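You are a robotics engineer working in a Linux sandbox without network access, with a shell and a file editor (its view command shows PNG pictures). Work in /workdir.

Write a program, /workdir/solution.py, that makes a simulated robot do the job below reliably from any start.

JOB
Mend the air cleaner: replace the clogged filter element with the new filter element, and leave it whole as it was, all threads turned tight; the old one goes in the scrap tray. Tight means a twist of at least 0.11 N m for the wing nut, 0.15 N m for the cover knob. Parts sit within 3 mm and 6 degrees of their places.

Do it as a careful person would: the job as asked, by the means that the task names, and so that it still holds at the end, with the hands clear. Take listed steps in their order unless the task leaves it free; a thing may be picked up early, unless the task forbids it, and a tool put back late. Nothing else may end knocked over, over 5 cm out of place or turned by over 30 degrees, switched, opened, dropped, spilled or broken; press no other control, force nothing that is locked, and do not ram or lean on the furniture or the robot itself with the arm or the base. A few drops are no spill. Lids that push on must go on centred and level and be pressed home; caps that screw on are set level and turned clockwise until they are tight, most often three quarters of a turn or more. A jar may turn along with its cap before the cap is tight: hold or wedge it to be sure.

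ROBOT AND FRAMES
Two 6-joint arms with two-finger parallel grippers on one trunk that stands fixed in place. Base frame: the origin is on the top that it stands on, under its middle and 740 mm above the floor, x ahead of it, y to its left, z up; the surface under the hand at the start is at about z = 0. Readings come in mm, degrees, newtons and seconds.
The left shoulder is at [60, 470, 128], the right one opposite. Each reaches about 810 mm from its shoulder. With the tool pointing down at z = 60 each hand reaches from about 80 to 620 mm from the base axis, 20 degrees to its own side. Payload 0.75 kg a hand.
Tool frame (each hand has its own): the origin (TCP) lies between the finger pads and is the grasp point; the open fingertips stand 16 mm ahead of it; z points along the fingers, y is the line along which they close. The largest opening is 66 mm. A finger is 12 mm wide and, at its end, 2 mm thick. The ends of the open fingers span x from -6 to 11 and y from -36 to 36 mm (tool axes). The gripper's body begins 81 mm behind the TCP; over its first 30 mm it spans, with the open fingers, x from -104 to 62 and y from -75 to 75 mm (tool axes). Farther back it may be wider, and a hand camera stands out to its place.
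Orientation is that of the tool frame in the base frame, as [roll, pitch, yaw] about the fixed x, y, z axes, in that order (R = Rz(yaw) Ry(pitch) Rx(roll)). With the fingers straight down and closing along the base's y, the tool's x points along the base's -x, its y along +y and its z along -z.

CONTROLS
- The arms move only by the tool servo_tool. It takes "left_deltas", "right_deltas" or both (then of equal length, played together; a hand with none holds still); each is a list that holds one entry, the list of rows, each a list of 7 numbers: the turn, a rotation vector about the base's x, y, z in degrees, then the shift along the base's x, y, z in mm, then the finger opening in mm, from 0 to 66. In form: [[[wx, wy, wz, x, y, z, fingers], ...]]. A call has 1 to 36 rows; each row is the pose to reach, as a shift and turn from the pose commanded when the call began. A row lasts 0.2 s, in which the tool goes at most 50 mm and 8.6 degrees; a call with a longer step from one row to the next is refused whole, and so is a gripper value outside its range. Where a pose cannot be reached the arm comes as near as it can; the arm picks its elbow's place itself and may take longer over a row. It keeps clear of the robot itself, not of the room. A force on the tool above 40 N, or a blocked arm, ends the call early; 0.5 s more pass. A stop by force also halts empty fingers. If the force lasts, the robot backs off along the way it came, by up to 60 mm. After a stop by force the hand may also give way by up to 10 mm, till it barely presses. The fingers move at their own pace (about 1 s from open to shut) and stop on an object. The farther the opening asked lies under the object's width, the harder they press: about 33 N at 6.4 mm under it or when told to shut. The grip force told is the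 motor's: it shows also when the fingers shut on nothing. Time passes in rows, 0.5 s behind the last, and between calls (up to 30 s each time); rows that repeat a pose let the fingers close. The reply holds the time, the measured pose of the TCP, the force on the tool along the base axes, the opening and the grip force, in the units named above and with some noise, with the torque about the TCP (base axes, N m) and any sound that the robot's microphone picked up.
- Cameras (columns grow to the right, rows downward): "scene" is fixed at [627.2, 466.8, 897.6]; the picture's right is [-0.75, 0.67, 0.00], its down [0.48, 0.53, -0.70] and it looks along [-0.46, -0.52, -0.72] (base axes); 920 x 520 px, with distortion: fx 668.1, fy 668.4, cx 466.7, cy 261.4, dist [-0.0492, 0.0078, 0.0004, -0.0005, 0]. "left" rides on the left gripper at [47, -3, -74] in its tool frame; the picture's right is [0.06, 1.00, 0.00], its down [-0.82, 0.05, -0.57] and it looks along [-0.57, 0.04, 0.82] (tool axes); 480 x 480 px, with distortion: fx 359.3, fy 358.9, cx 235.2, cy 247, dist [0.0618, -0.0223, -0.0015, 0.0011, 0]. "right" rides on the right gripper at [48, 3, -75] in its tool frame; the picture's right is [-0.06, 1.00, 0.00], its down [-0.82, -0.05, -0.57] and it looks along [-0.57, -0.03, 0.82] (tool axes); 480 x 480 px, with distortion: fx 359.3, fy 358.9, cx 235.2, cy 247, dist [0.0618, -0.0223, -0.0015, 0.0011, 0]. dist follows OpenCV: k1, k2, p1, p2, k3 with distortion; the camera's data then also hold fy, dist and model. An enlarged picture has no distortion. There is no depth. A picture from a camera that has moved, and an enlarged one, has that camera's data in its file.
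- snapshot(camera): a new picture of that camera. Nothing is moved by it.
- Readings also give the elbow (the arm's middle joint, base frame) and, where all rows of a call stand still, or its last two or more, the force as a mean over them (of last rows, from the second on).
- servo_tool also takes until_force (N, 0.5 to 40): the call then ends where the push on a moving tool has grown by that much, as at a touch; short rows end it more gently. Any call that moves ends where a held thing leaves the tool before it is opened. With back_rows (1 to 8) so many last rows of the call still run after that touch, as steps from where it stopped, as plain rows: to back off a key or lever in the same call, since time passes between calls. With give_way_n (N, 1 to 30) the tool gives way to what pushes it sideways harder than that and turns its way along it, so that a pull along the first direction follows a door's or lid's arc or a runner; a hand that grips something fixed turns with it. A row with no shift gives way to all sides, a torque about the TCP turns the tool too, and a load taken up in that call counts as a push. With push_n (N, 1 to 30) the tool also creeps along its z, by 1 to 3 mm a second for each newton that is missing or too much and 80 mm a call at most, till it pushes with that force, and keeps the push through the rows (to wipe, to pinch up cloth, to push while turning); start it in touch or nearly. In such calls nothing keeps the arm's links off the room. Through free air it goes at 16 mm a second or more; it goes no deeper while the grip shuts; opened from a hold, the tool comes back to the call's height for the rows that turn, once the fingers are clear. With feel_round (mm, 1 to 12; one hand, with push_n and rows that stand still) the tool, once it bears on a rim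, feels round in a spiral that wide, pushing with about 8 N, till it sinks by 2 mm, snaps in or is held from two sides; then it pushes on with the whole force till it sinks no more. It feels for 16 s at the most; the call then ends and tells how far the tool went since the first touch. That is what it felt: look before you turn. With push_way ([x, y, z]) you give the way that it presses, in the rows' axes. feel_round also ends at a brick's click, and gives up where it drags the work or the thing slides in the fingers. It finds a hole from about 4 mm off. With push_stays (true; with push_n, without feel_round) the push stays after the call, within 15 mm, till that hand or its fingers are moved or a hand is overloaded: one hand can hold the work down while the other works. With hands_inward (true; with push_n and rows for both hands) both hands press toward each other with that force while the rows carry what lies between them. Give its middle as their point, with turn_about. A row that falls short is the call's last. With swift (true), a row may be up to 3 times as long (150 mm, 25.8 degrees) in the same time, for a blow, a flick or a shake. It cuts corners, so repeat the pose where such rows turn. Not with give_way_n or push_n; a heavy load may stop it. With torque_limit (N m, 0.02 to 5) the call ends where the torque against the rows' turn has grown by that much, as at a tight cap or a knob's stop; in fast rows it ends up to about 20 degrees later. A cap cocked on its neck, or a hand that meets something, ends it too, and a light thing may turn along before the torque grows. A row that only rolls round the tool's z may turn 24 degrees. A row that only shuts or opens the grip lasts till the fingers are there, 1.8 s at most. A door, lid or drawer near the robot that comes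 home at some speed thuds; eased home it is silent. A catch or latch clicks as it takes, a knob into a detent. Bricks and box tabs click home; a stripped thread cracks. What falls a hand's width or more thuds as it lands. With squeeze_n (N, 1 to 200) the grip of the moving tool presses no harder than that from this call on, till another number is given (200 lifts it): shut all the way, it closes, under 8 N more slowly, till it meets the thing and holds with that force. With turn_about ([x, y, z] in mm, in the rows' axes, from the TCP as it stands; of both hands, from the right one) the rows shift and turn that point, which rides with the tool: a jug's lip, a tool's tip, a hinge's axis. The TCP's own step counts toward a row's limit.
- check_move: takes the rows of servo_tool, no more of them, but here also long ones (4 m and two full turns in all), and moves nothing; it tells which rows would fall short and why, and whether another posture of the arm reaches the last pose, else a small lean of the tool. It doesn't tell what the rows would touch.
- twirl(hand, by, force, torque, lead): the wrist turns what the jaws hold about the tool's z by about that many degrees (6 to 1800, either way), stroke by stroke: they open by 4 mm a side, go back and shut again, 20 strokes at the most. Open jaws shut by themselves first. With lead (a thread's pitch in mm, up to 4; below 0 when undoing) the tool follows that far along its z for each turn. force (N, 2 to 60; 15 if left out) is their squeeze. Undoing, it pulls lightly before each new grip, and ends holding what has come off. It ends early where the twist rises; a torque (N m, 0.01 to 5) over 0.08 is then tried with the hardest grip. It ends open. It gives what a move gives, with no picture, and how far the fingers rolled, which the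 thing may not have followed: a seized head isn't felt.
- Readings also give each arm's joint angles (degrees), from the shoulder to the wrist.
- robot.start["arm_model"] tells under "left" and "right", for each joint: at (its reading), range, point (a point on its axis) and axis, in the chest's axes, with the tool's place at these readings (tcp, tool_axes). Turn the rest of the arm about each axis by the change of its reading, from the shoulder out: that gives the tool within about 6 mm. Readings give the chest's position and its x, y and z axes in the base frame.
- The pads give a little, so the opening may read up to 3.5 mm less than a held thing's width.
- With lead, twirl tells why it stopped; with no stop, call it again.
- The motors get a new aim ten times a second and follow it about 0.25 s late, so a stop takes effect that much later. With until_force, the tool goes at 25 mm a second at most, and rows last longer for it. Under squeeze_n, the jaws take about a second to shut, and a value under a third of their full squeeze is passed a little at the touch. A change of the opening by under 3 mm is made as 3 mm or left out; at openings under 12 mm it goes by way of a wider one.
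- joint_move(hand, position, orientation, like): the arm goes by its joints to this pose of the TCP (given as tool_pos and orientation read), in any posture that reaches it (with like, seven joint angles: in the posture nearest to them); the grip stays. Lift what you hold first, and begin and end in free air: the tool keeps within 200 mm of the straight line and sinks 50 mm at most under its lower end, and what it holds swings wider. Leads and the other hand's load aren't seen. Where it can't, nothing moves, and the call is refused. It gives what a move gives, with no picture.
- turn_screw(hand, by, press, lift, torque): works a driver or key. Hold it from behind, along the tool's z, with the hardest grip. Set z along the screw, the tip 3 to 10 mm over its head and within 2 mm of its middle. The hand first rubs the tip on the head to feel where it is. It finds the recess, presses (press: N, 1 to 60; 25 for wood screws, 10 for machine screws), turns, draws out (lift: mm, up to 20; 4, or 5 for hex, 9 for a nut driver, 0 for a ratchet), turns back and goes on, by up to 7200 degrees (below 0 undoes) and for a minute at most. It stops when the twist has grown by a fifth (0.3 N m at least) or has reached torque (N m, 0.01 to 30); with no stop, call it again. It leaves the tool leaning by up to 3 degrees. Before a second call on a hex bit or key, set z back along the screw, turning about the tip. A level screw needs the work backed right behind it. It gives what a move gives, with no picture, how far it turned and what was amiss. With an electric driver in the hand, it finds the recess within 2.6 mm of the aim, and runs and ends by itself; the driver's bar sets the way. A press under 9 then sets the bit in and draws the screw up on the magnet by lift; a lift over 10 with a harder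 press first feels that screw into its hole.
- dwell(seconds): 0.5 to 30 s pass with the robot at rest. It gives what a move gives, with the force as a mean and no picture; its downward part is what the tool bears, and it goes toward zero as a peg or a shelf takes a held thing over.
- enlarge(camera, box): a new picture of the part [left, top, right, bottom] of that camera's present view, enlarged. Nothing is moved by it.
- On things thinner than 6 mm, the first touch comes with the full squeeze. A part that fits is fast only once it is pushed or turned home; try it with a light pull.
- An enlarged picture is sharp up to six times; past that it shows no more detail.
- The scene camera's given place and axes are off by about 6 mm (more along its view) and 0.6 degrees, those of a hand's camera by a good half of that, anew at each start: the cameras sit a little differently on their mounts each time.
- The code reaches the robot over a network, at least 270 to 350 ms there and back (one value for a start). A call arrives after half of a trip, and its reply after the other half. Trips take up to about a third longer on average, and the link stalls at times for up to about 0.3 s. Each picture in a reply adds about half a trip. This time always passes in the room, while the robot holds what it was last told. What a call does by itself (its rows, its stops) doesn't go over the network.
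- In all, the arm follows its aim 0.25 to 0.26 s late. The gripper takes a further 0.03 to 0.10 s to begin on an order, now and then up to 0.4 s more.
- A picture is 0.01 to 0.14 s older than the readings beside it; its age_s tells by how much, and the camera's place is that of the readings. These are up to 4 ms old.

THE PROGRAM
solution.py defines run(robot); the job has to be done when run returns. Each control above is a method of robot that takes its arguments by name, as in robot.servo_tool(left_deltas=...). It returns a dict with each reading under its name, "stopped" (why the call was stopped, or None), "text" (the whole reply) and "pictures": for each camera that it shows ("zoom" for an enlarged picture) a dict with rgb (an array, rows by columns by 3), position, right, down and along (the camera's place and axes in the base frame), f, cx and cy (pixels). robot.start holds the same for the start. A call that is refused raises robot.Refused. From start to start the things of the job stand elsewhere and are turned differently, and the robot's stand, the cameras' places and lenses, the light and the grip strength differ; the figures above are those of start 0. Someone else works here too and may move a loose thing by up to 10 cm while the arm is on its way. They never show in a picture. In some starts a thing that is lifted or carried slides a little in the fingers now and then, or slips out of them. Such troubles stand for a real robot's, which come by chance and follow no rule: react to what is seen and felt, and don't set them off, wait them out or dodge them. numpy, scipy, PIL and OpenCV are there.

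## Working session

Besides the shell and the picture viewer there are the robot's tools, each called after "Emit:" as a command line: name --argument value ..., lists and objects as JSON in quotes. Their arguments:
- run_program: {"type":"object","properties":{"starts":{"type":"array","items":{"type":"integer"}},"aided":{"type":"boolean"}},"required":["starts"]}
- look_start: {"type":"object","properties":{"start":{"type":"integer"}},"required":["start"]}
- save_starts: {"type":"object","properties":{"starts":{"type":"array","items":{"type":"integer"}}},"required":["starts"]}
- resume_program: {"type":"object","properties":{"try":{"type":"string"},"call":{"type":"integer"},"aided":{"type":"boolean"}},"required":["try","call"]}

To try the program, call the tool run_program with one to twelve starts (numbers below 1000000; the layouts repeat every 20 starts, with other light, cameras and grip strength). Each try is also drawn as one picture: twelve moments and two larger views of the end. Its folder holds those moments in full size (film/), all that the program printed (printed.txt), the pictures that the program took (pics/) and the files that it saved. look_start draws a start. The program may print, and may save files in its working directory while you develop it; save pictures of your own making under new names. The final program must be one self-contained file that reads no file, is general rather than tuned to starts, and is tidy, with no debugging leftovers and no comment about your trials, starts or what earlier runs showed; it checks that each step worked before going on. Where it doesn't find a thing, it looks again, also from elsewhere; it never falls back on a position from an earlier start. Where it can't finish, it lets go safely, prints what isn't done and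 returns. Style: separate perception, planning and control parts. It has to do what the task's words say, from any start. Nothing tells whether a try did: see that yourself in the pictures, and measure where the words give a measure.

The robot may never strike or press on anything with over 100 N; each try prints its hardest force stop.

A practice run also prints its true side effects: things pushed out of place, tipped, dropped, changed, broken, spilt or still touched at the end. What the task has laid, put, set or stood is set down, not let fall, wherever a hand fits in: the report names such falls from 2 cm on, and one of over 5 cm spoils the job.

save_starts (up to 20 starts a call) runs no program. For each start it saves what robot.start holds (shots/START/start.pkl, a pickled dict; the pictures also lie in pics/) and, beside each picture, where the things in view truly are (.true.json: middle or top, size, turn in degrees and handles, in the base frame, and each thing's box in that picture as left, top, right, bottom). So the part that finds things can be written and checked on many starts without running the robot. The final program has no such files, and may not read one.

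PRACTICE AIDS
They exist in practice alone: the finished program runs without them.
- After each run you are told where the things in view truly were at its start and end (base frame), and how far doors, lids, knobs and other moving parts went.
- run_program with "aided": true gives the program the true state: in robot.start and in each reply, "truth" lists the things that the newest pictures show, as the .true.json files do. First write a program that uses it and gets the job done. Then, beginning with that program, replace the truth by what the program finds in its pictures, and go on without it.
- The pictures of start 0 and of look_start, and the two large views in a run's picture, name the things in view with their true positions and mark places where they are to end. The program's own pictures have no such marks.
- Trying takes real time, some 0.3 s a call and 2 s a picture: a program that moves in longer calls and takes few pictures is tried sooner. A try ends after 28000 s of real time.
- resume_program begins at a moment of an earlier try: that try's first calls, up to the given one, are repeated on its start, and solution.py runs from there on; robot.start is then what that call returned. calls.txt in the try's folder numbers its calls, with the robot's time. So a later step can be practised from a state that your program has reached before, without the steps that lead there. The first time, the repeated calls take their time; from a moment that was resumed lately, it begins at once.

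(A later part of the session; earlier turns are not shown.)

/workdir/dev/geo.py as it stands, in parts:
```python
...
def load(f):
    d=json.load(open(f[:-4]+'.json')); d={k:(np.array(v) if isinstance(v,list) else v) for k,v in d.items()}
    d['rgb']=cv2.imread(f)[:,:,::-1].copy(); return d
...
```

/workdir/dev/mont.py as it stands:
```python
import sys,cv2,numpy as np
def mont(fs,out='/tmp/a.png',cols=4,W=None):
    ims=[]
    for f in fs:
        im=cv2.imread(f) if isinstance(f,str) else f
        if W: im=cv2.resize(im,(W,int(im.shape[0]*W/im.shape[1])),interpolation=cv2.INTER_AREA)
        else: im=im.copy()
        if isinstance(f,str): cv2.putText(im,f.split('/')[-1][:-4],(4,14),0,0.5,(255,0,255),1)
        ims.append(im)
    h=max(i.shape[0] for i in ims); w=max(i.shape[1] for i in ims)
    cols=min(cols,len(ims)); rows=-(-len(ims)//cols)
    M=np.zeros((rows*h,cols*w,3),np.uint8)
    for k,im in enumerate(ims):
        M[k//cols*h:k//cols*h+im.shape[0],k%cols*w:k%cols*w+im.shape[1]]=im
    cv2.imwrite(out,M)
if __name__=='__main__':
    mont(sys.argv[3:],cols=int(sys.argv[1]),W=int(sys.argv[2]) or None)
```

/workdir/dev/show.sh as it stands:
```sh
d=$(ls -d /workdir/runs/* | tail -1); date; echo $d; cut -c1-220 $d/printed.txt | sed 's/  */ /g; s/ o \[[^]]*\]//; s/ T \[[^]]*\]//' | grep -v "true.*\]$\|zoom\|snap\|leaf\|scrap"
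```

View /workdir/start0/pics/000_scene.png

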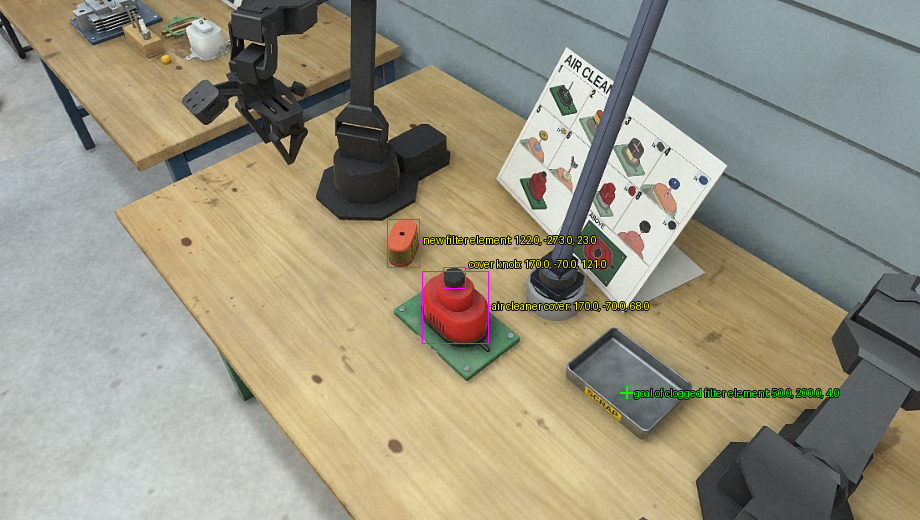

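```bash
cd /workdir; sh dev/show.sh | tail -80; ls runs/012_start4 runs/012_start4/pics | head -80; tail -30 runs/012_start4/calls.txt | cut -c1-200
```

```text
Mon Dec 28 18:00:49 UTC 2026
/workdir/runs/012_start4
2 grip 50 t 391.3 p [179.2 14.9 122.2] F [0.3 0.8 0.7] w 49.8 0.0 
3 mv [179.7 23.5 143.8] t 392.4 p [179.6 15.1 139.9] F [-1.9 3.4 -4.3] w 49.8 0.0 
4 mv [179.7 23.5 143.8] t 395.6 p [179.3 13.2 139.8] F [ 2.4 -13.2 0.8] w 49.8 0.0 
5 dith [0 0 0] [0 0 0] t 398.7 p [179.4 15. 142.1] F [ 1.3 -4.5 -0.8] w 49.8 0.0 
6 mv [180. 20. 133.5] t 401.9 p [179.1 12.9 142.3] F [-2.2 8.6 -1. ] w 49.8 0.1 
7 mv [180. 20. 119.5] t 403.1 p [179.6 9.9 133.1] F [ 1. -2.1 2.6] w 49.8 0.0 
8 glide t 404.4 p [181. 11.7 113.8] F [ 0.8 -2.1 5.3] w 49.8 0.1 
9 glide t 405.6 p [179.3 12.7 106.2] F [ 0.7 -1.6 4.6] w 49.8 0.1 
11 grip 0 t 407.9 p [178.4 12.7 104.4] F [ 0.8 -1. 5.1] w 15.4 23.0 
12 turn t 410.5 p [177.7 11.1 105.3] F [ 0. 5. -0.5] w 15.3 22.6 
13 back t 414.0 p [176.9 14. 101.6] F [-1.8 10.3 -3.6] w 50.3 0.1 
14 grip 0 t 415.5 p [178.2 13.5 102.8] F [-0.7 7. -0.7] w 14.7 22.9 
15 turn t 418.2 p [177.5 9.4 104.4] F [ 0.1 2.8 -0.6] w 14.5 23.4 
16 back t 421.4 p [177.4 14.3 102. ] F [-3.2 10.8 -2.5] w 50.5 0.0 
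17 grip 0 t 423.1 p [178.5 13.9 102.8] F [-1.1 8.2 -0.6] w 14.3 23.1 
18 turn t 425.7 p [177.4 9. 104.2] F [-0.6 2.4 0.1] w 14.5 23.1 
19 mv [178.4 21.2 109.4] t 426.8 p [177.6 11.3 109.2] F [ -0.8 3.6 -13.6] w 14.9 22.6 
 TRUE wing nut [180.0, 20.0, 97.0] [38.0, 16.0, 18.0] 67.0 0 [88.0, 106.0]
21 mv [178.4 21.2 144.4] t 429.1 p [178.6 15.5 123.6] F [ -0.8 8.7 -36.8] w 6.0 23.1 
23 mv [178.4 21.2 144.4] t 432.9 p [185.5 11.6 124.4] F [ 5.7 -16.3 -28.5] w 5.7 23.3 
24 mv [178.4 21.2 144.4] t 436.1 p [179.9 10.9 132.4] F [ -0.8 4. -31. ] w 5.5 22.7 
 TRUE sealing washer [181.0, 20.0, 76.0] [28.0, 28.0, 8.0] -61.0 0 [72.0, 80.0]
 TRUE wide washer [180.0, 19.0, 82.0] [35.0, 35.0, 4.0] -60.0 0 [80.0, 84.0]
 TRUE wing nut [180.0, 20.0, 97.0] [38.0, 16.0, 18.0] 94.0 0 [88.0, 106.0]
27 mv [240. 170. 147.9] t 438.5 p [188.4 25.5 140.4] F [-1.7 8. -0.3] w 0.0 16.3 stopped in row 2 (left hand): the force on the tool passed its limit at 40 N (the readings ar
28 mv [240. 170. 41.5] t 440.5 p [230.2 148.2 37.5] F [ 4.4 -9.3 -2.1] w 0.0 15.9 
29 mv [240. 170. 27.5] t 441.8 p [230.7 147.3 31.1] F [-0.1 -1.8 3.6] w 0.0 16.3 
30 glide t 443.1 p [238.7 160.4 19.9] F [ 0.3 -1.7 4.1] w 0.0 16.1 
31 grip 50 t 444.9 p [238.9 161.2 18.7] F [-0.4 -0.6 2.5] w 49.6 0.1 
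 TRUE wing nut [180.0, 20.0, 97.0] [38.0, 16.0, 18.0] 96.0 0 [88.0, 106.0]
33 mv [248.8 184.1 165.9] t 447.3 p [240. 162.6 156.7] F [ 0.8 -0.4 -5.5] w 49.6 0.0 
34 mv [180. 20. 126.] t 449.6 p [169.4 -0.3 121.9] F [-3.1 13. -4.9] w 49.6 0.1 
35 mv [180. 20. 112.] t 450.9 p [170.1 -3.6 113.5] F [ 0.8 -2.4 4.8] w 49.6 0.0 
36 glide t 452.1 p [180.4 13.1 92.2] F [ 3.3 -15.5 -0.7] w 49.6 0.0 
37 glide t 453.4 p [179.9 11.7 99.9] F [ 3.5 -14.1 0.1] w 49.6 0.1 
40 grip 0 t 455.8 p [178.9 11. 100.1] F [ 3.1 -14.4 -0.1] w 33.8 22.9 
42 mv [188.5 33.3 166.3] t 458.2 p [178.7 13.5 117.2] F [ 1.1 -4.7 10.2] w 5.3 22.9 stopped in row 5 (left hand): the held thing left the tool; the commanded pose is now the mea
 TRUE sealing washer [181.0, 20.0, 76.0] [28.0, 28.0, 8.0] -60.0 0 [72.0, 80.0]
 TRUE wide washer [179.0, 20.0, 82.0] [35.0, 35.0, 4.0] -42.0 0 [80.0, 84.0]
45 mv [230. 240. 117.2] t 460.6 p [179.4 25.4 115.4] F [-6.2 27.1 0.2] w 2.5 23.0 stopped in row 3 (left hand): the force on the tool passed its limit at 40 N (the readings
46 mv [230. 240. 40.] t 462.7 p [198.9 103.5 85. ] F [-0.2 0.4 0.2] w 0.0 13.7 stopped in row 4 (left hand): the held thing left the tool; the commanded pose is now the mea
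47 mv [230. 240. 26.] t 467.7 p [229.4 229.9 30.2] F [ 5.4 -7.9 -1.3] w 0.0 14.3 
48 glide t 469.0 p [230.7 232. 23. ] F [-0.8 1.1 4.1] w 0.0 14.4 
49 grip 50 t 470.7 p [230.4 231.9 22.7] F [-1.5 1.9 2.4] w 50.3 0.1 
 TRUE wide washer [179.0, 20.0, 82.0] [35.0, 35.0, 4.0] -42.0 0 [80.0, 84.0]
51 mv [230.1 241.5 163.8] t 473.0 p [229.5 233.1 163.4] F [ 0.9 0.5 -4.8] w 50.4 0.1 
52 mv [180. 20. 120.] t 475.5 p [180.2 12.2 122.3] F [-2.8 11.5 -3. ] w 50.4 0.1 
53 mv [180. 20. 106.] t 476.8 p [180.7 8.6 112.6] F [ 0.4 -1.1 4.6] w 50.4 0.1 
54 glide t 478.0 p [179.3 12.8 97.3] F [ 0.2 -4.5 2.9] w 50.4 0.0 
55 glide t 479.2 p [178.1 14. 93.1] F [-3.1 10.8 -1.4] w 50.4 0.0 
57 grip 0 t 481.2 p [178.8 13.2 92.9] F [-1. 4. 2.1] w 33.0 23.0 
59 mv [179. 21.4 151.1] t 484.2 p [179.1 19.2 112.1] F [-1. 2.6 -0.7] w 10.4 22.2 stopped in row 8 (left hand): the held thing left the tool; the commanded pose is now the
 TRUE sealing washer [181.0, 20.0, 76.0] [28.0, 28.0, 8.0] -60.0 0 [72.0, 80.0]
 TRUE wide washer [179.0, 20.0, 82.0] [35.0, 35.0, 4.0] -37.0 0 [80.0, 84.0]
62 mv [230. 310. 112.1] t 487.4 p [195.3 108.8 111.7] F [ 0.8 -2.9 0.7] w 0.0 17.9 stopped in row 4 (left hand): the held thing left the tool; the commanded pose is now the mea
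63 mv [230. 310. 42.] t 489.6 p [227.4 299.1 48.2] F [ 5.9 -5.5 -1.2] w 0.0 18.1 
64 mv [230. 310. 28.] t 490.8 p [229.2 298.9 37.9] F [ 0.3 -1.3 4.8] w 0.0 18.1 
65 glide t 492.2 p [228.8 301. 20. ] F [-0.3 -0.5 4.2] w 0.0 17.9 
66 grip 66 t 494.0 p [229.4 302. 19.1] F [ 2.3 -2.3 2. ] w 66.0 0.1 
 TRUE sealing washer [181.0, 20.0, 76.0] [28.0, 28.0, 8.0] -60.0 0 [72.0, 80.0]
68 mv [230.3 312.5 160.1] t 496.3 p [228.5 304.8 161.1] F [ 0.7 0.1 -4.6] w 66.0 0.0 
69 mv [180. 20. 96.] t 499.4 p [177.9 14.1 98.1] F [-2.6 12.3 -2.3] w 66.0 0.1 
70 mv [180. 20. 82.] t 500.7 p [178.6 10.8 90.1] F [ 0.3 -2.3 4.9] w 66.0 0.2 
71 glide t 502.0 p [179.3 10.4 74.8] F [ 0.1 -1.7 4.7] w 66.0 0.0 
72 glide t 503.2 p [179.7 11.8 68.3] F [-2. 5.6 0.8] w 66.0 0.1 
75 grip 0 t 506.1 p [179.8 12. 67.9] F [-0.5 -1.1 3.6] w 57.4 6.7 
78 mv [181.1 21.6 112.1] t 509.8 p [179.5 13.4 102.1] F [ 0.5 -1. -6.2] w 57.4 6.8 
 TRUE foam sleeve [181.0, 22.0, 78.0] [96.0, 58.0, 34.0] -90.0 2 [59.0, 96.0]
 TRUE clogged filter element [180.0, 21.0, 49.0] [83.0, 45.0, 46.0] -90.0 0 [26.0, 72.0]
80 mv [181.1 21.6 172.1] t 512.8 p [180.9 12.9 161.6] F [ 1. -1.6 -5.5] w 57.4 6.4 
 TRUE foam sleeve [181.0, 20.0, 138.0] [96.0, 58.0, 34.0] -90.0 2 [119.0, 156.0]
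 TRUE clogged filter element [180.0, 21.0, 49.0] [83.0, 45.0, 46.0] -90.0 0 [26.0, 72.0]
runs/012_start4:
calls.txt
film
film.png
log.pkl
pics
printed.txt
solution.py

runs/012_start4/pics:
219_zoom.json
219_zoom.png
229_left.json
229_left.png
240_zoom.json
240_zoom.png
242_zoom.json
242_zoom.png
246_left.json
246_left.png
247_zoom.json
247_zoom.png
253_left.json
253_left.png
259_left.json
259_left.png
260_zoom.json
260_zoom.png
263_zoom.json
263_zoom.png
265_left.json
265_left.png
266_zoom.json
266_zoom.png
272_left.json
272_left.png
278_left.json
278_left.png
281_zoom.json
281_zoom.png
283_left.json
283_left.png
284_zoom.json
284_zoom.png
290_left.json
290_left.png
296_left.json
296_left.png
297_zoom.json
297_zoom.png
299_left.json
299_left.png
300_zoom.json
300_zoom.png
303_zoom.json
303_zoom.png
305_left.json
305_left.png
306_right.json
306_right.png
229 476.8 s servo_tool
230 478.0 s servo_tool
231 479.2 s servo_tool
232 479.6 s snapshot
233 481.2 s servo_tool
234 481.6 s enlarge
235 484.2 s servo_tool
236 484.6 s snapshot
237 485.1 s enlarge
238 487.4 s servo_tool
239 489.6 s servo_tool
240 490.8 s servo_tool
241 492.2 s servo_tool
242 494.0 s servo_tool
243 494.3 s snapshot
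244 496.3 s servo_tool
245 499.4 s servo_tool
246 500.7 s servo_tool
247 502.0 s servo_tool
248 503.2 s servo_tool
249 503.6 s snapshot
250 504.1 s enlarge
251 506.1 s servo_tool
252 506.5 s snapshot
253 507.0 s enlarge
254 509.8 s servo_tool
255 510.2 s enlarge
256 512.8 s servo_tool
257 513.1 s snapshot
258 513.6 s snapshot
```

```bash
cd /workdir; ls runs/004_start4/pics/*.png runs/009_start4/pics/*.png runs/010_start4/pics/*.png | sed 's/.*runs.//' | tr '\n' ' '; python3 dev/mont.py 5 368 $(for i in $(seq 0 19); do echo shots/$i/pics/000_scene.png; done); cp /tmp/a.png /tmp/b.png; python3 dev/mont.py 3 480 runs/012_start4/pics/{229,259,272,296,299,305}_left.png
```

```text
004_start4/pics/000_left.png 004_start4/pics/000_right.png 004_start4/pics/000_scene.png 004_start4/pics/002_zoom.png 004_start4/pics/006_left.png 004_start4/pics/010_left.png 004_start4/pics/015_left.png 004_start4/pics/020_left.png 004_start4/pics/025_left.png 004_start4/pics/030_left.png 004_start4/pics/035_left.png 004_start4/pics/040_left.png 004_start4/pics/045_left.png 004_start4/pics/050_left.png 004_start4/pics/088_left.png 004_start4/pics/090_left.png 004_start4/pics/093_left.png 004_start4/pics/095_left.png 009_start4/pics/136_left.png 009_start4/pics/144_zoom.png 009_start4/pics/146_zoom.png 009_start4/pics/147_left.png 009_start4/pics/158_left.png 009_start4/pics/161_left.png 009_start4/pics/162_zoom.png 009_start4/pics/163_zoom.png 009_start4/pics/166_left.png 009_start4/pics/168_left.png 009_start4/pics/170_left.png 009_start4/pics/172_left.png 009_start4/pics/173_right.png 009_start4/pics/174_zoom.png 009_start4/pics/184_left.png 009_start4/pics/187_left.png 009_start4/pics/189_left.png 009_start4/pics/190_zoom.png 009_start4/pics/191_zoom.png 009_start4/pics/192_zoom.png 010_start4/pics/193_zoom.png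 010_start4/pics/197_left.png 010_start4/pics/198_zoom.png 010_start4/pics/200_left.png 010_start4/pics/201_zoom.png 010_start4/pics/203_zoom.png 010_start4/pics/205_left.png 010_start4/pics/213_zoom.png 010_start4/pics/215_zoom.png 010_start4/pics/216_left.png 010_start4/pics/217_zoom.png 
```

View /tmp/a.png

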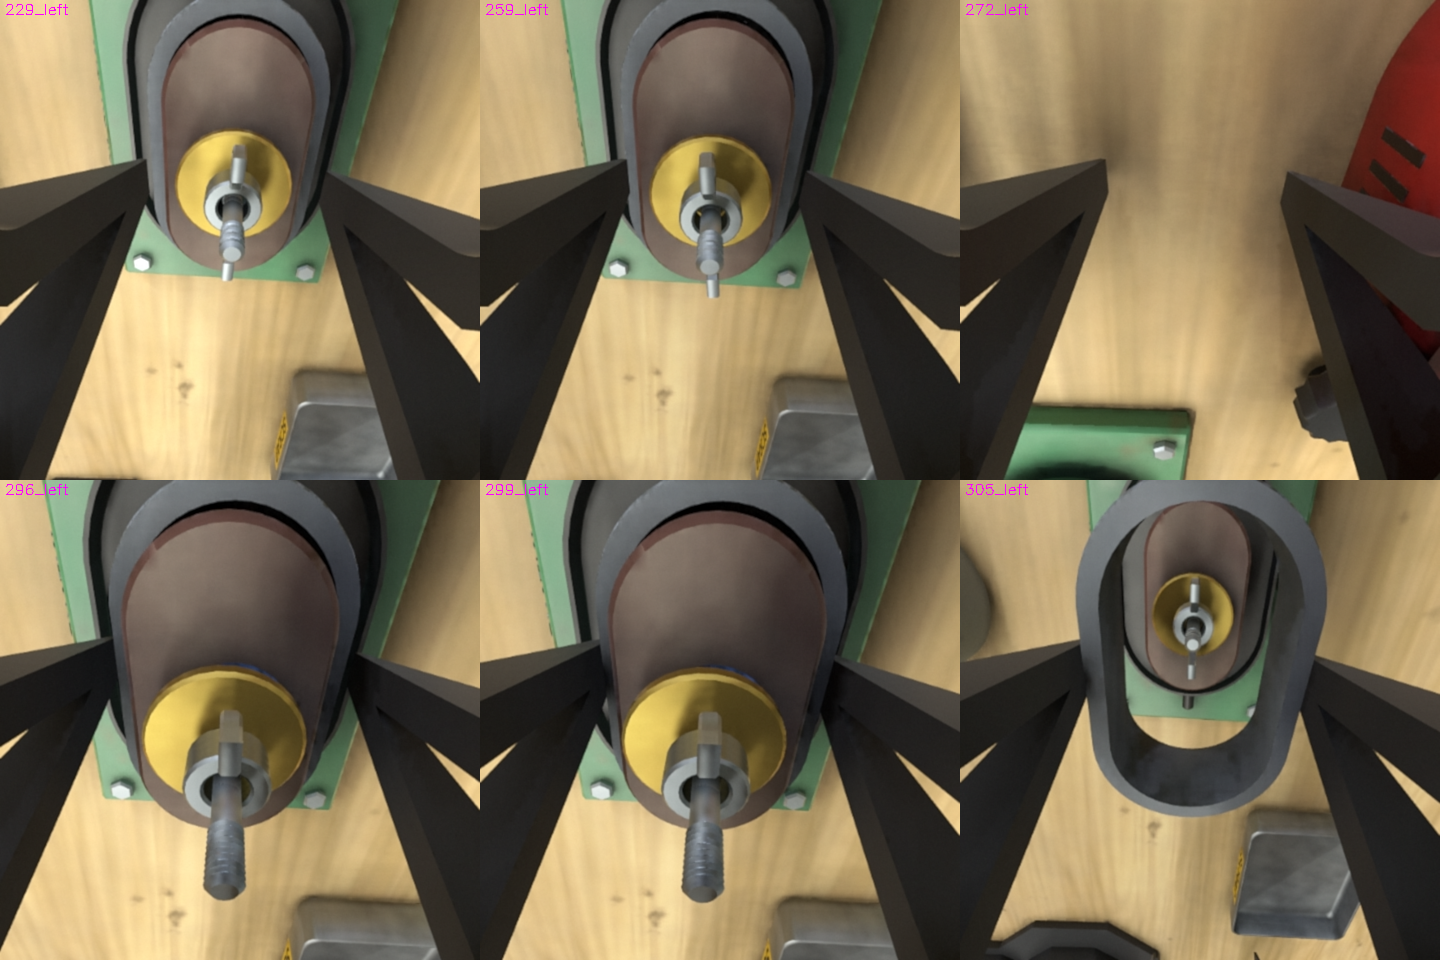

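View /tmp/b.png

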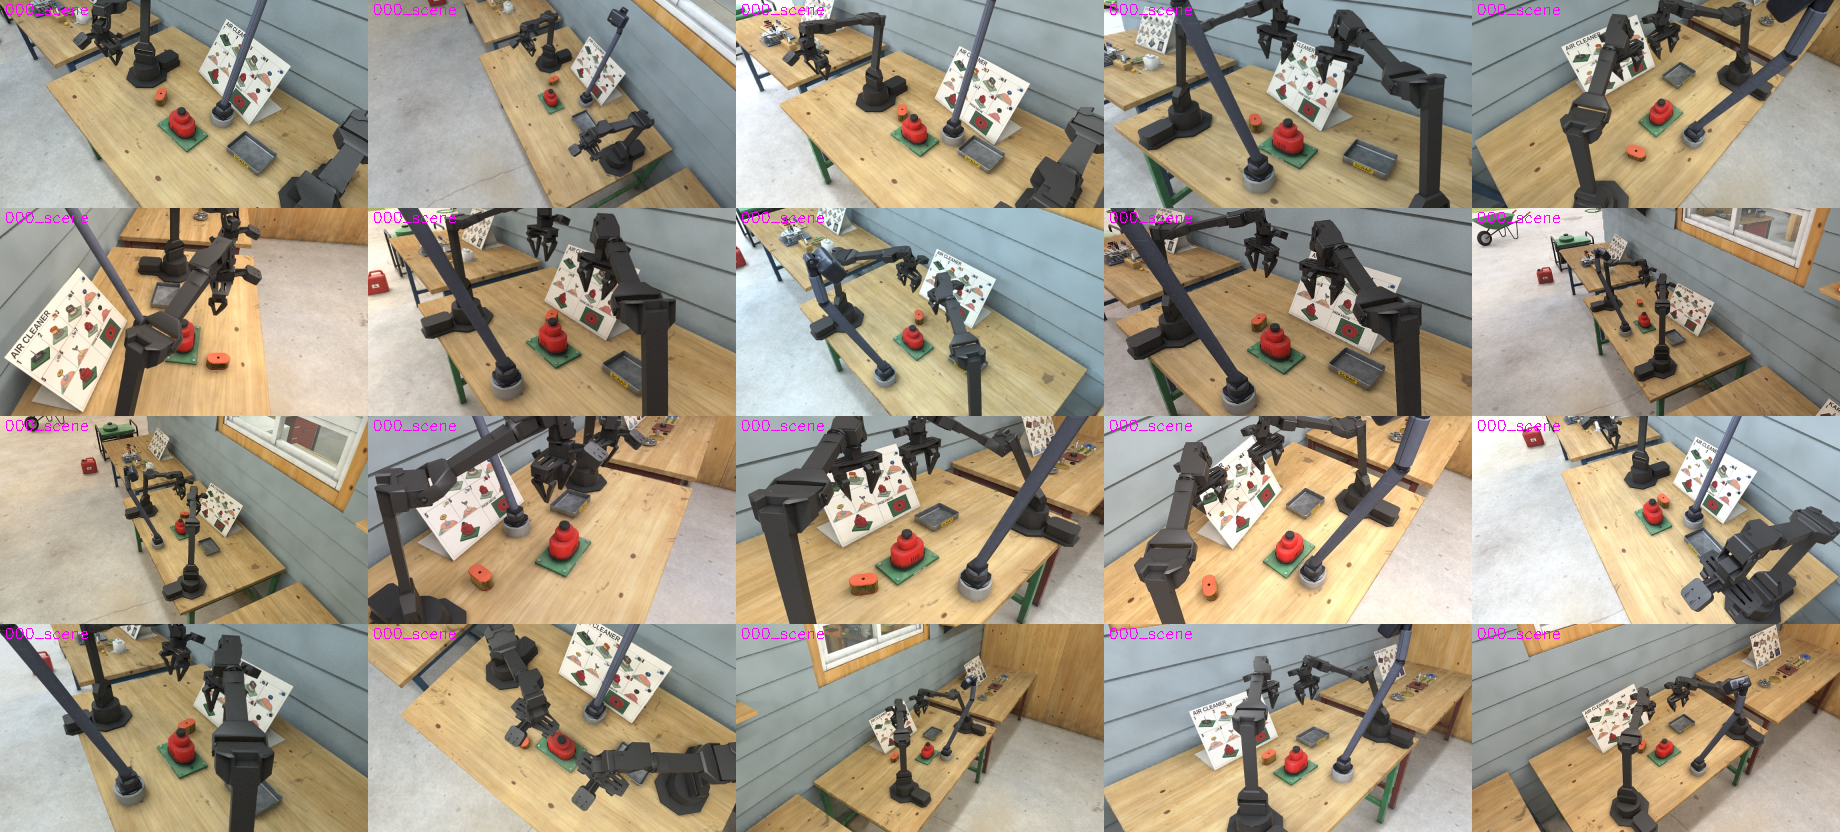

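```bash
cd /workdir; python3 dev/mont.py 3 620 runs/004_start4/pics/{006,010,020,030,040,050}_left.png
```

```text
(no output)
```

View /tmp/a.png

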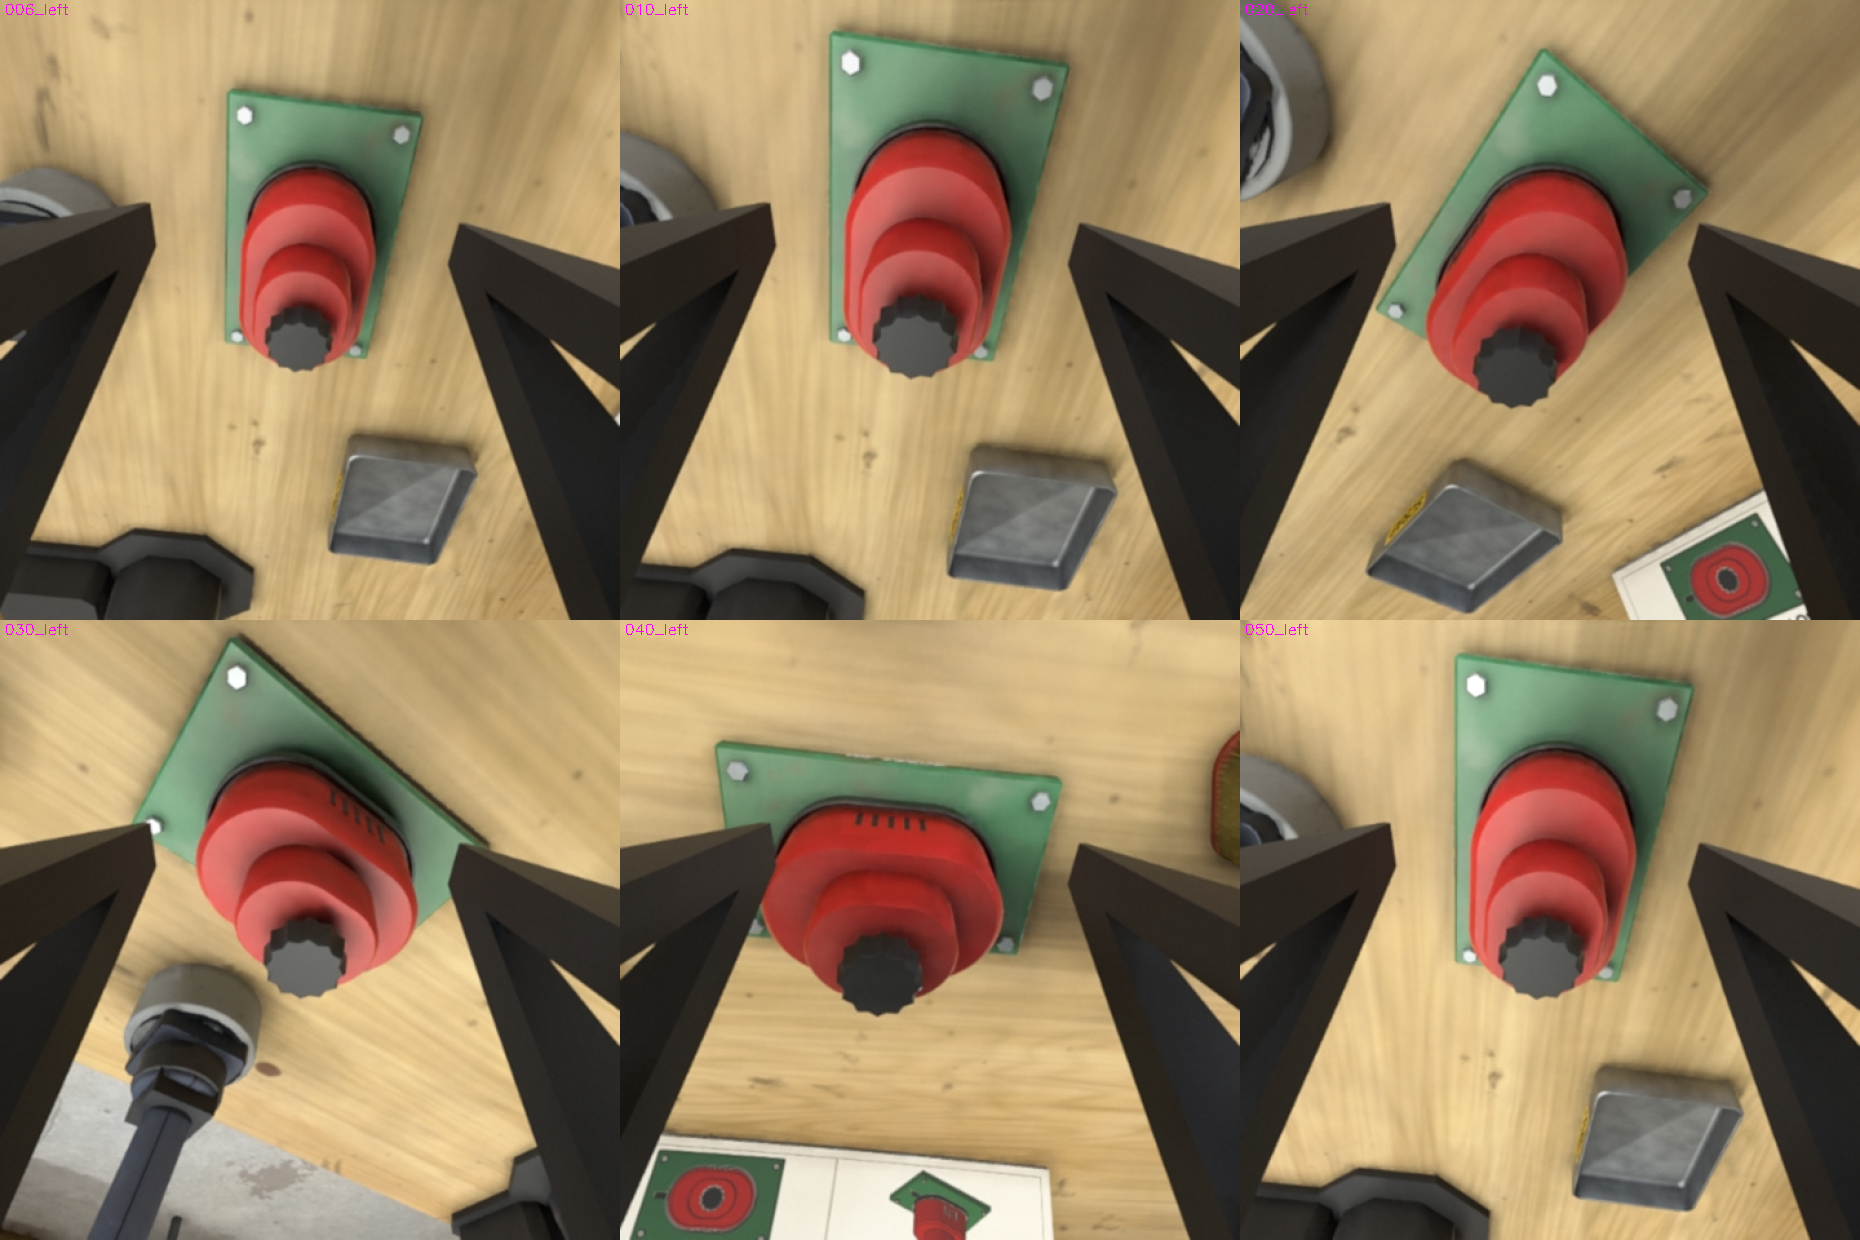

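```bash
cd /workdir; python3 - <<'E'
import cv2,numpy as np
a=cv2.imread('runs/004_start4/pics/010_left.png'); b=cv2.imread('runs/012_start4/pics/272_left.png');c=cv2.imread('runs/004_start4/pics/088_left.png')
cr=lambda im,x,y,s: cv2.resize(im[y:y+s,x:x+s],(600,600),interpolation=cv2.INTER_CUBIC)
r1=np.hstack([cr(a,150,10,70),cr(a,290,30,70),cr(b,170,390,75)])
r2=np.hstack([cr(a,150,200,150),cr(c,60,130,90),cr(c,320,150,90)])
cv2.imwrite('/tmp/a.png',np.vstack([r1,r2]))
print(a[60:70,158:172,1]); print(a[22:32,200,::-1])
import json; print(json.load(open('runs/004_start4/pics/010_left.json')))
E
```

```text
[[164 164 165 159 137 138 165 184 185 183 182 180 177 175]
 [165 165 165 159 137 137 164 183 185 183 183 181 178 176]
 [166 166 166 159 138 138 163 182 184 183 183 181 179 177]
 [166 167 166 159 138 139 165 183 185 184 183 182 180 178]
 [165 166 167 158 137 138 166 183 184 184 184 182 180 179]
 [165 165 166 157 136 138 166 182 182 182 182 181 180 179]
 [165 166 166 158 136 138 165 182 182 182 182 180 179 179]
 [166 168 168 160 138 138 166 183 184 182 182 180 179 179]
 [166 167 168 159 137 138 166 183 184 183 182 180 180 181]
 [166 167 168 159 138 138 165 181 182 182 181 181 181 182]]
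[[154 135  97]
 [146 128  93]
 [137 120  86]
 [127 111  80]
 [117 106  75]
 [107 107  75]
 [102 119  83]
 [ 88 125  84]
 [ 79 130  86]
 [ 79 135  91]]
{'position': [177.3, 127.0, 274.8], 'right': [0.9982, 0.0615, -0.0014], 'down': [0.0513, -0.8187, 0.5719], 'along': [0.034, -0.5709, -0.8203], 'f': 359.3, 'cx': 235.2, 'cy': 247.0, 'fy': 358.9, 'dist': [0.0618, -0.0223, -0.0015, 0.0011, 0], 'model': 'radial', 'age_s': 0.046}
```

View /tmp/a.png

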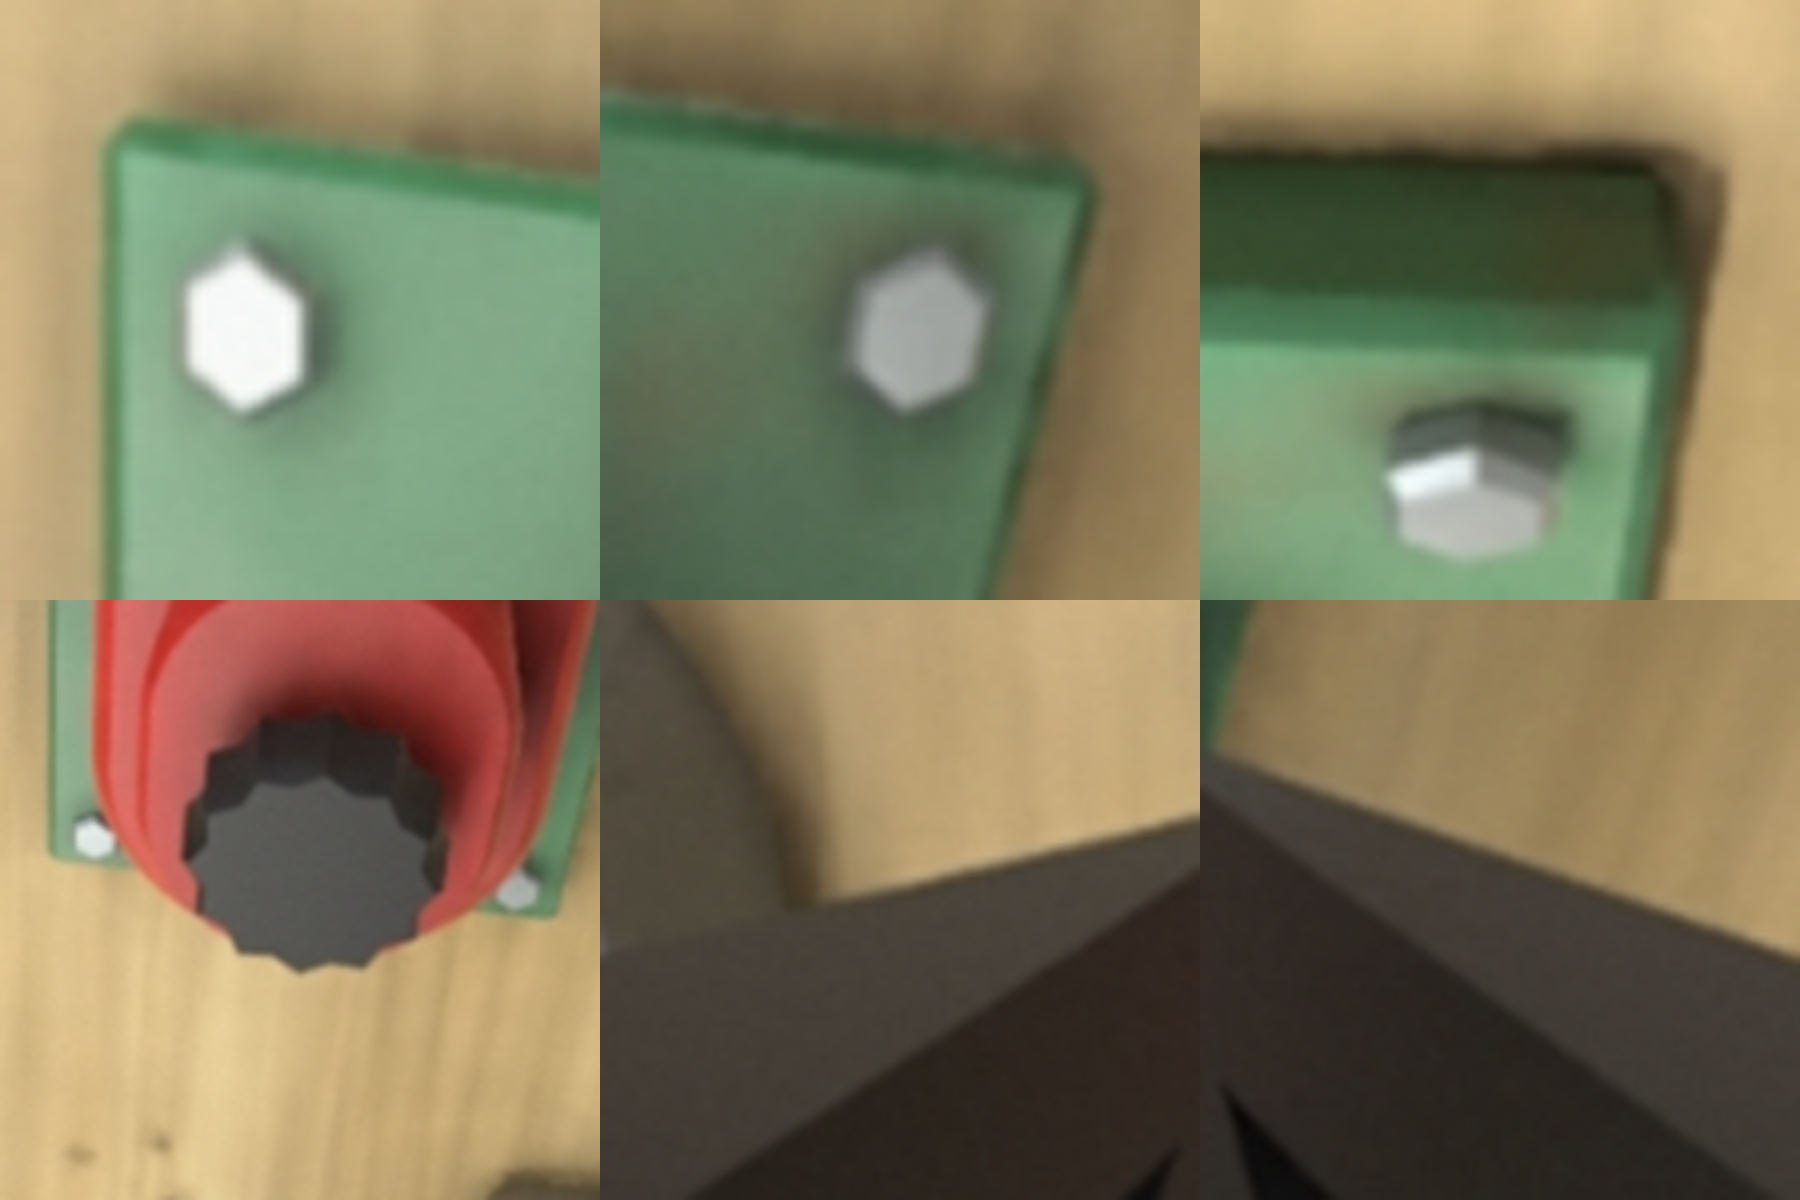

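```bash
cd /workdir; python3 - <<'E'
import cv2,numpy as np
np.set_printoptions(precision=2,suppress=True,linewidth=200)
for i in range(20):
    o=[]
    for c in ('scene','left','right'):
        im=cv2.imread(f'shots/{i}/pics/000_{c}.png')[:,:,::-1].astype(float)+4
        u=np.log(im[...,0]/im[...,1]); v=np.log(im[...,2]/im[...,1])
        m=(u>0.05)&(u<0.4)&(v<-0.15)&(v>-0.7)&(im[...,1]>70)
        g=im[...,1].astype(np.float32); n=np.median(np.abs(g-cv2.GaussianBlur(g,(0,0),1.5))[m]) if m.any() else 0
        o.append(f'{m.mean():.2f} u{np.median(u[m]):.2f} v{np.median(v[m]):.2f} G{np.median(im[...,1][m]):.0f} n{n:.1f}')
    print(i,' | '.join(o))
E
python3 dev/mont.py 8 230 $(for i in $(seq 0 19); do echo shots/$i/pics/000_left.png shots/$i/pics/000_right.png; done)
```

```text
0 0.40 u0.11 v-0.30 G172 n2.3 | 0.33 u0.16 v-0.31 G193 n0.8 | 0.44 u0.19 v-0.32 G193 n1.7
1 0.26 u0.14 v-0.29 G157 n1.8 | 0.36 u0.13 v-0.23 G218 n0.9 | 0.45 u0.12 v-0.25 G177 n1.4
2 0.36 u0.14 v-0.31 G192 n2.1 | 0.21 u0.18 v-0.34 G163 n0.9 | 0.39 u0.17 v-0.28 G196 n1.3
3 0.37 u0.11 v-0.29 G162 n1.6 | 0.38 u0.14 v-0.32 G146 n1.0 | 0.46 u0.20 v-0.36 G157 n1.2
4 0.37 u0.14 v-0.34 G165 n1.6 | 0.50 u0.15 v-0.35 G174 n0.8 | 0.40 u0.13 v-0.32 G168 n1.0
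5 0.33 u0.21 v-0.37 G176 n1.6 | 0.43 u0.14 v-0.30 G210 n0.9 | 0.44 u0.19 v-0.37 G171 n0.8
6 0.33 u0.18 v-0.34 G150 n1.7 | 0.34 u0.12 v-0.31 G131 n0.9 | 0.45 u0.15 v-0.32 G138 n0.9
7 0.29 u0.08 v-0.27 G184 n2.0 | 0.43 u0.15 v-0.33 G145 n1.0 | 0.43 u0.12 v-0.32 G175 n1.2
8 0.35 u0.18 v-0.32 G145 n2.3 | 0.46 u0.15 v-0.31 G158 n0.9 | 0.36 u0.19 v-0.36 G153 n1.0
9 0.22 u0.21 v-0.36 G134 n2.3 | 0.54 u0.20 v-0.33 G137 n0.8 | 0.36 u0.16 v-0.33 G218 n1.8
10 0.26 u0.17 v-0.40 G151 n2.2 | 0.42 u0.20 v-0.39 G189 n1.8 | 0.39 u0.16 v-0.36 G163 n1.5
11 0.44 u0.18 v-0.29 G176 n1.5 | 0.46 u0.15 v-0.28 G179 n0.7 | 0.43 u0.12 v-0.25 G200 n1.0
12 0.40 u0.16 v-0.33 G182 n2.0 | 0.50 u0.14 v-0.31 G169 n1.1 | 0.32 u0.16 v-0.32 G167 n0.9
13 0.37 u0.18 v-0.33 G207 n2.1 | 0.38 u0.21 v-0.36 G151 n1.3 | 0.23 u0.18 v-0.32 G176 n1.4
14 0.26 u0.12 v-0.26 G215 n2.2 | 0.33 u0.12 v-0.24 G210 n0.7 | 0.44 u0.07 v-0.21 G183 n0.7
15 0.35 u0.12 v-0.33 G155 n1.9 | 0.37 u0.13 v-0.34 G177 n1.2 | 0.45 u0.16 v-0.37 G145 n1.8
16 0.45 u0.15 v-0.33 G182 n1.8 | 0.47 u0.07 v-0.27 G213 n1.6 | 0.41 u0.13 v-0.28 G201 n1.4
17 0.38 u0.20 v-0.43 G139 n1.8 | 0.47 u0.16 v-0.37 G156 n1.4 | 0.33 u0.15 v-0.35 G156 n0.9
18 0.37 u0.15 v-0.31 G184 n2.1 | 0.40 u0.17 v-0.31 G135 n0.9 | 0.42 u0.14 v-0.32 G153 n1.7
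19 0.36 u0.21 v-0.38 G160 n2.2 | 0.43 u0.19 v-0.38 G153 n1.1 | 0.48 u0.20 v-0.36 G193 n1.6
```

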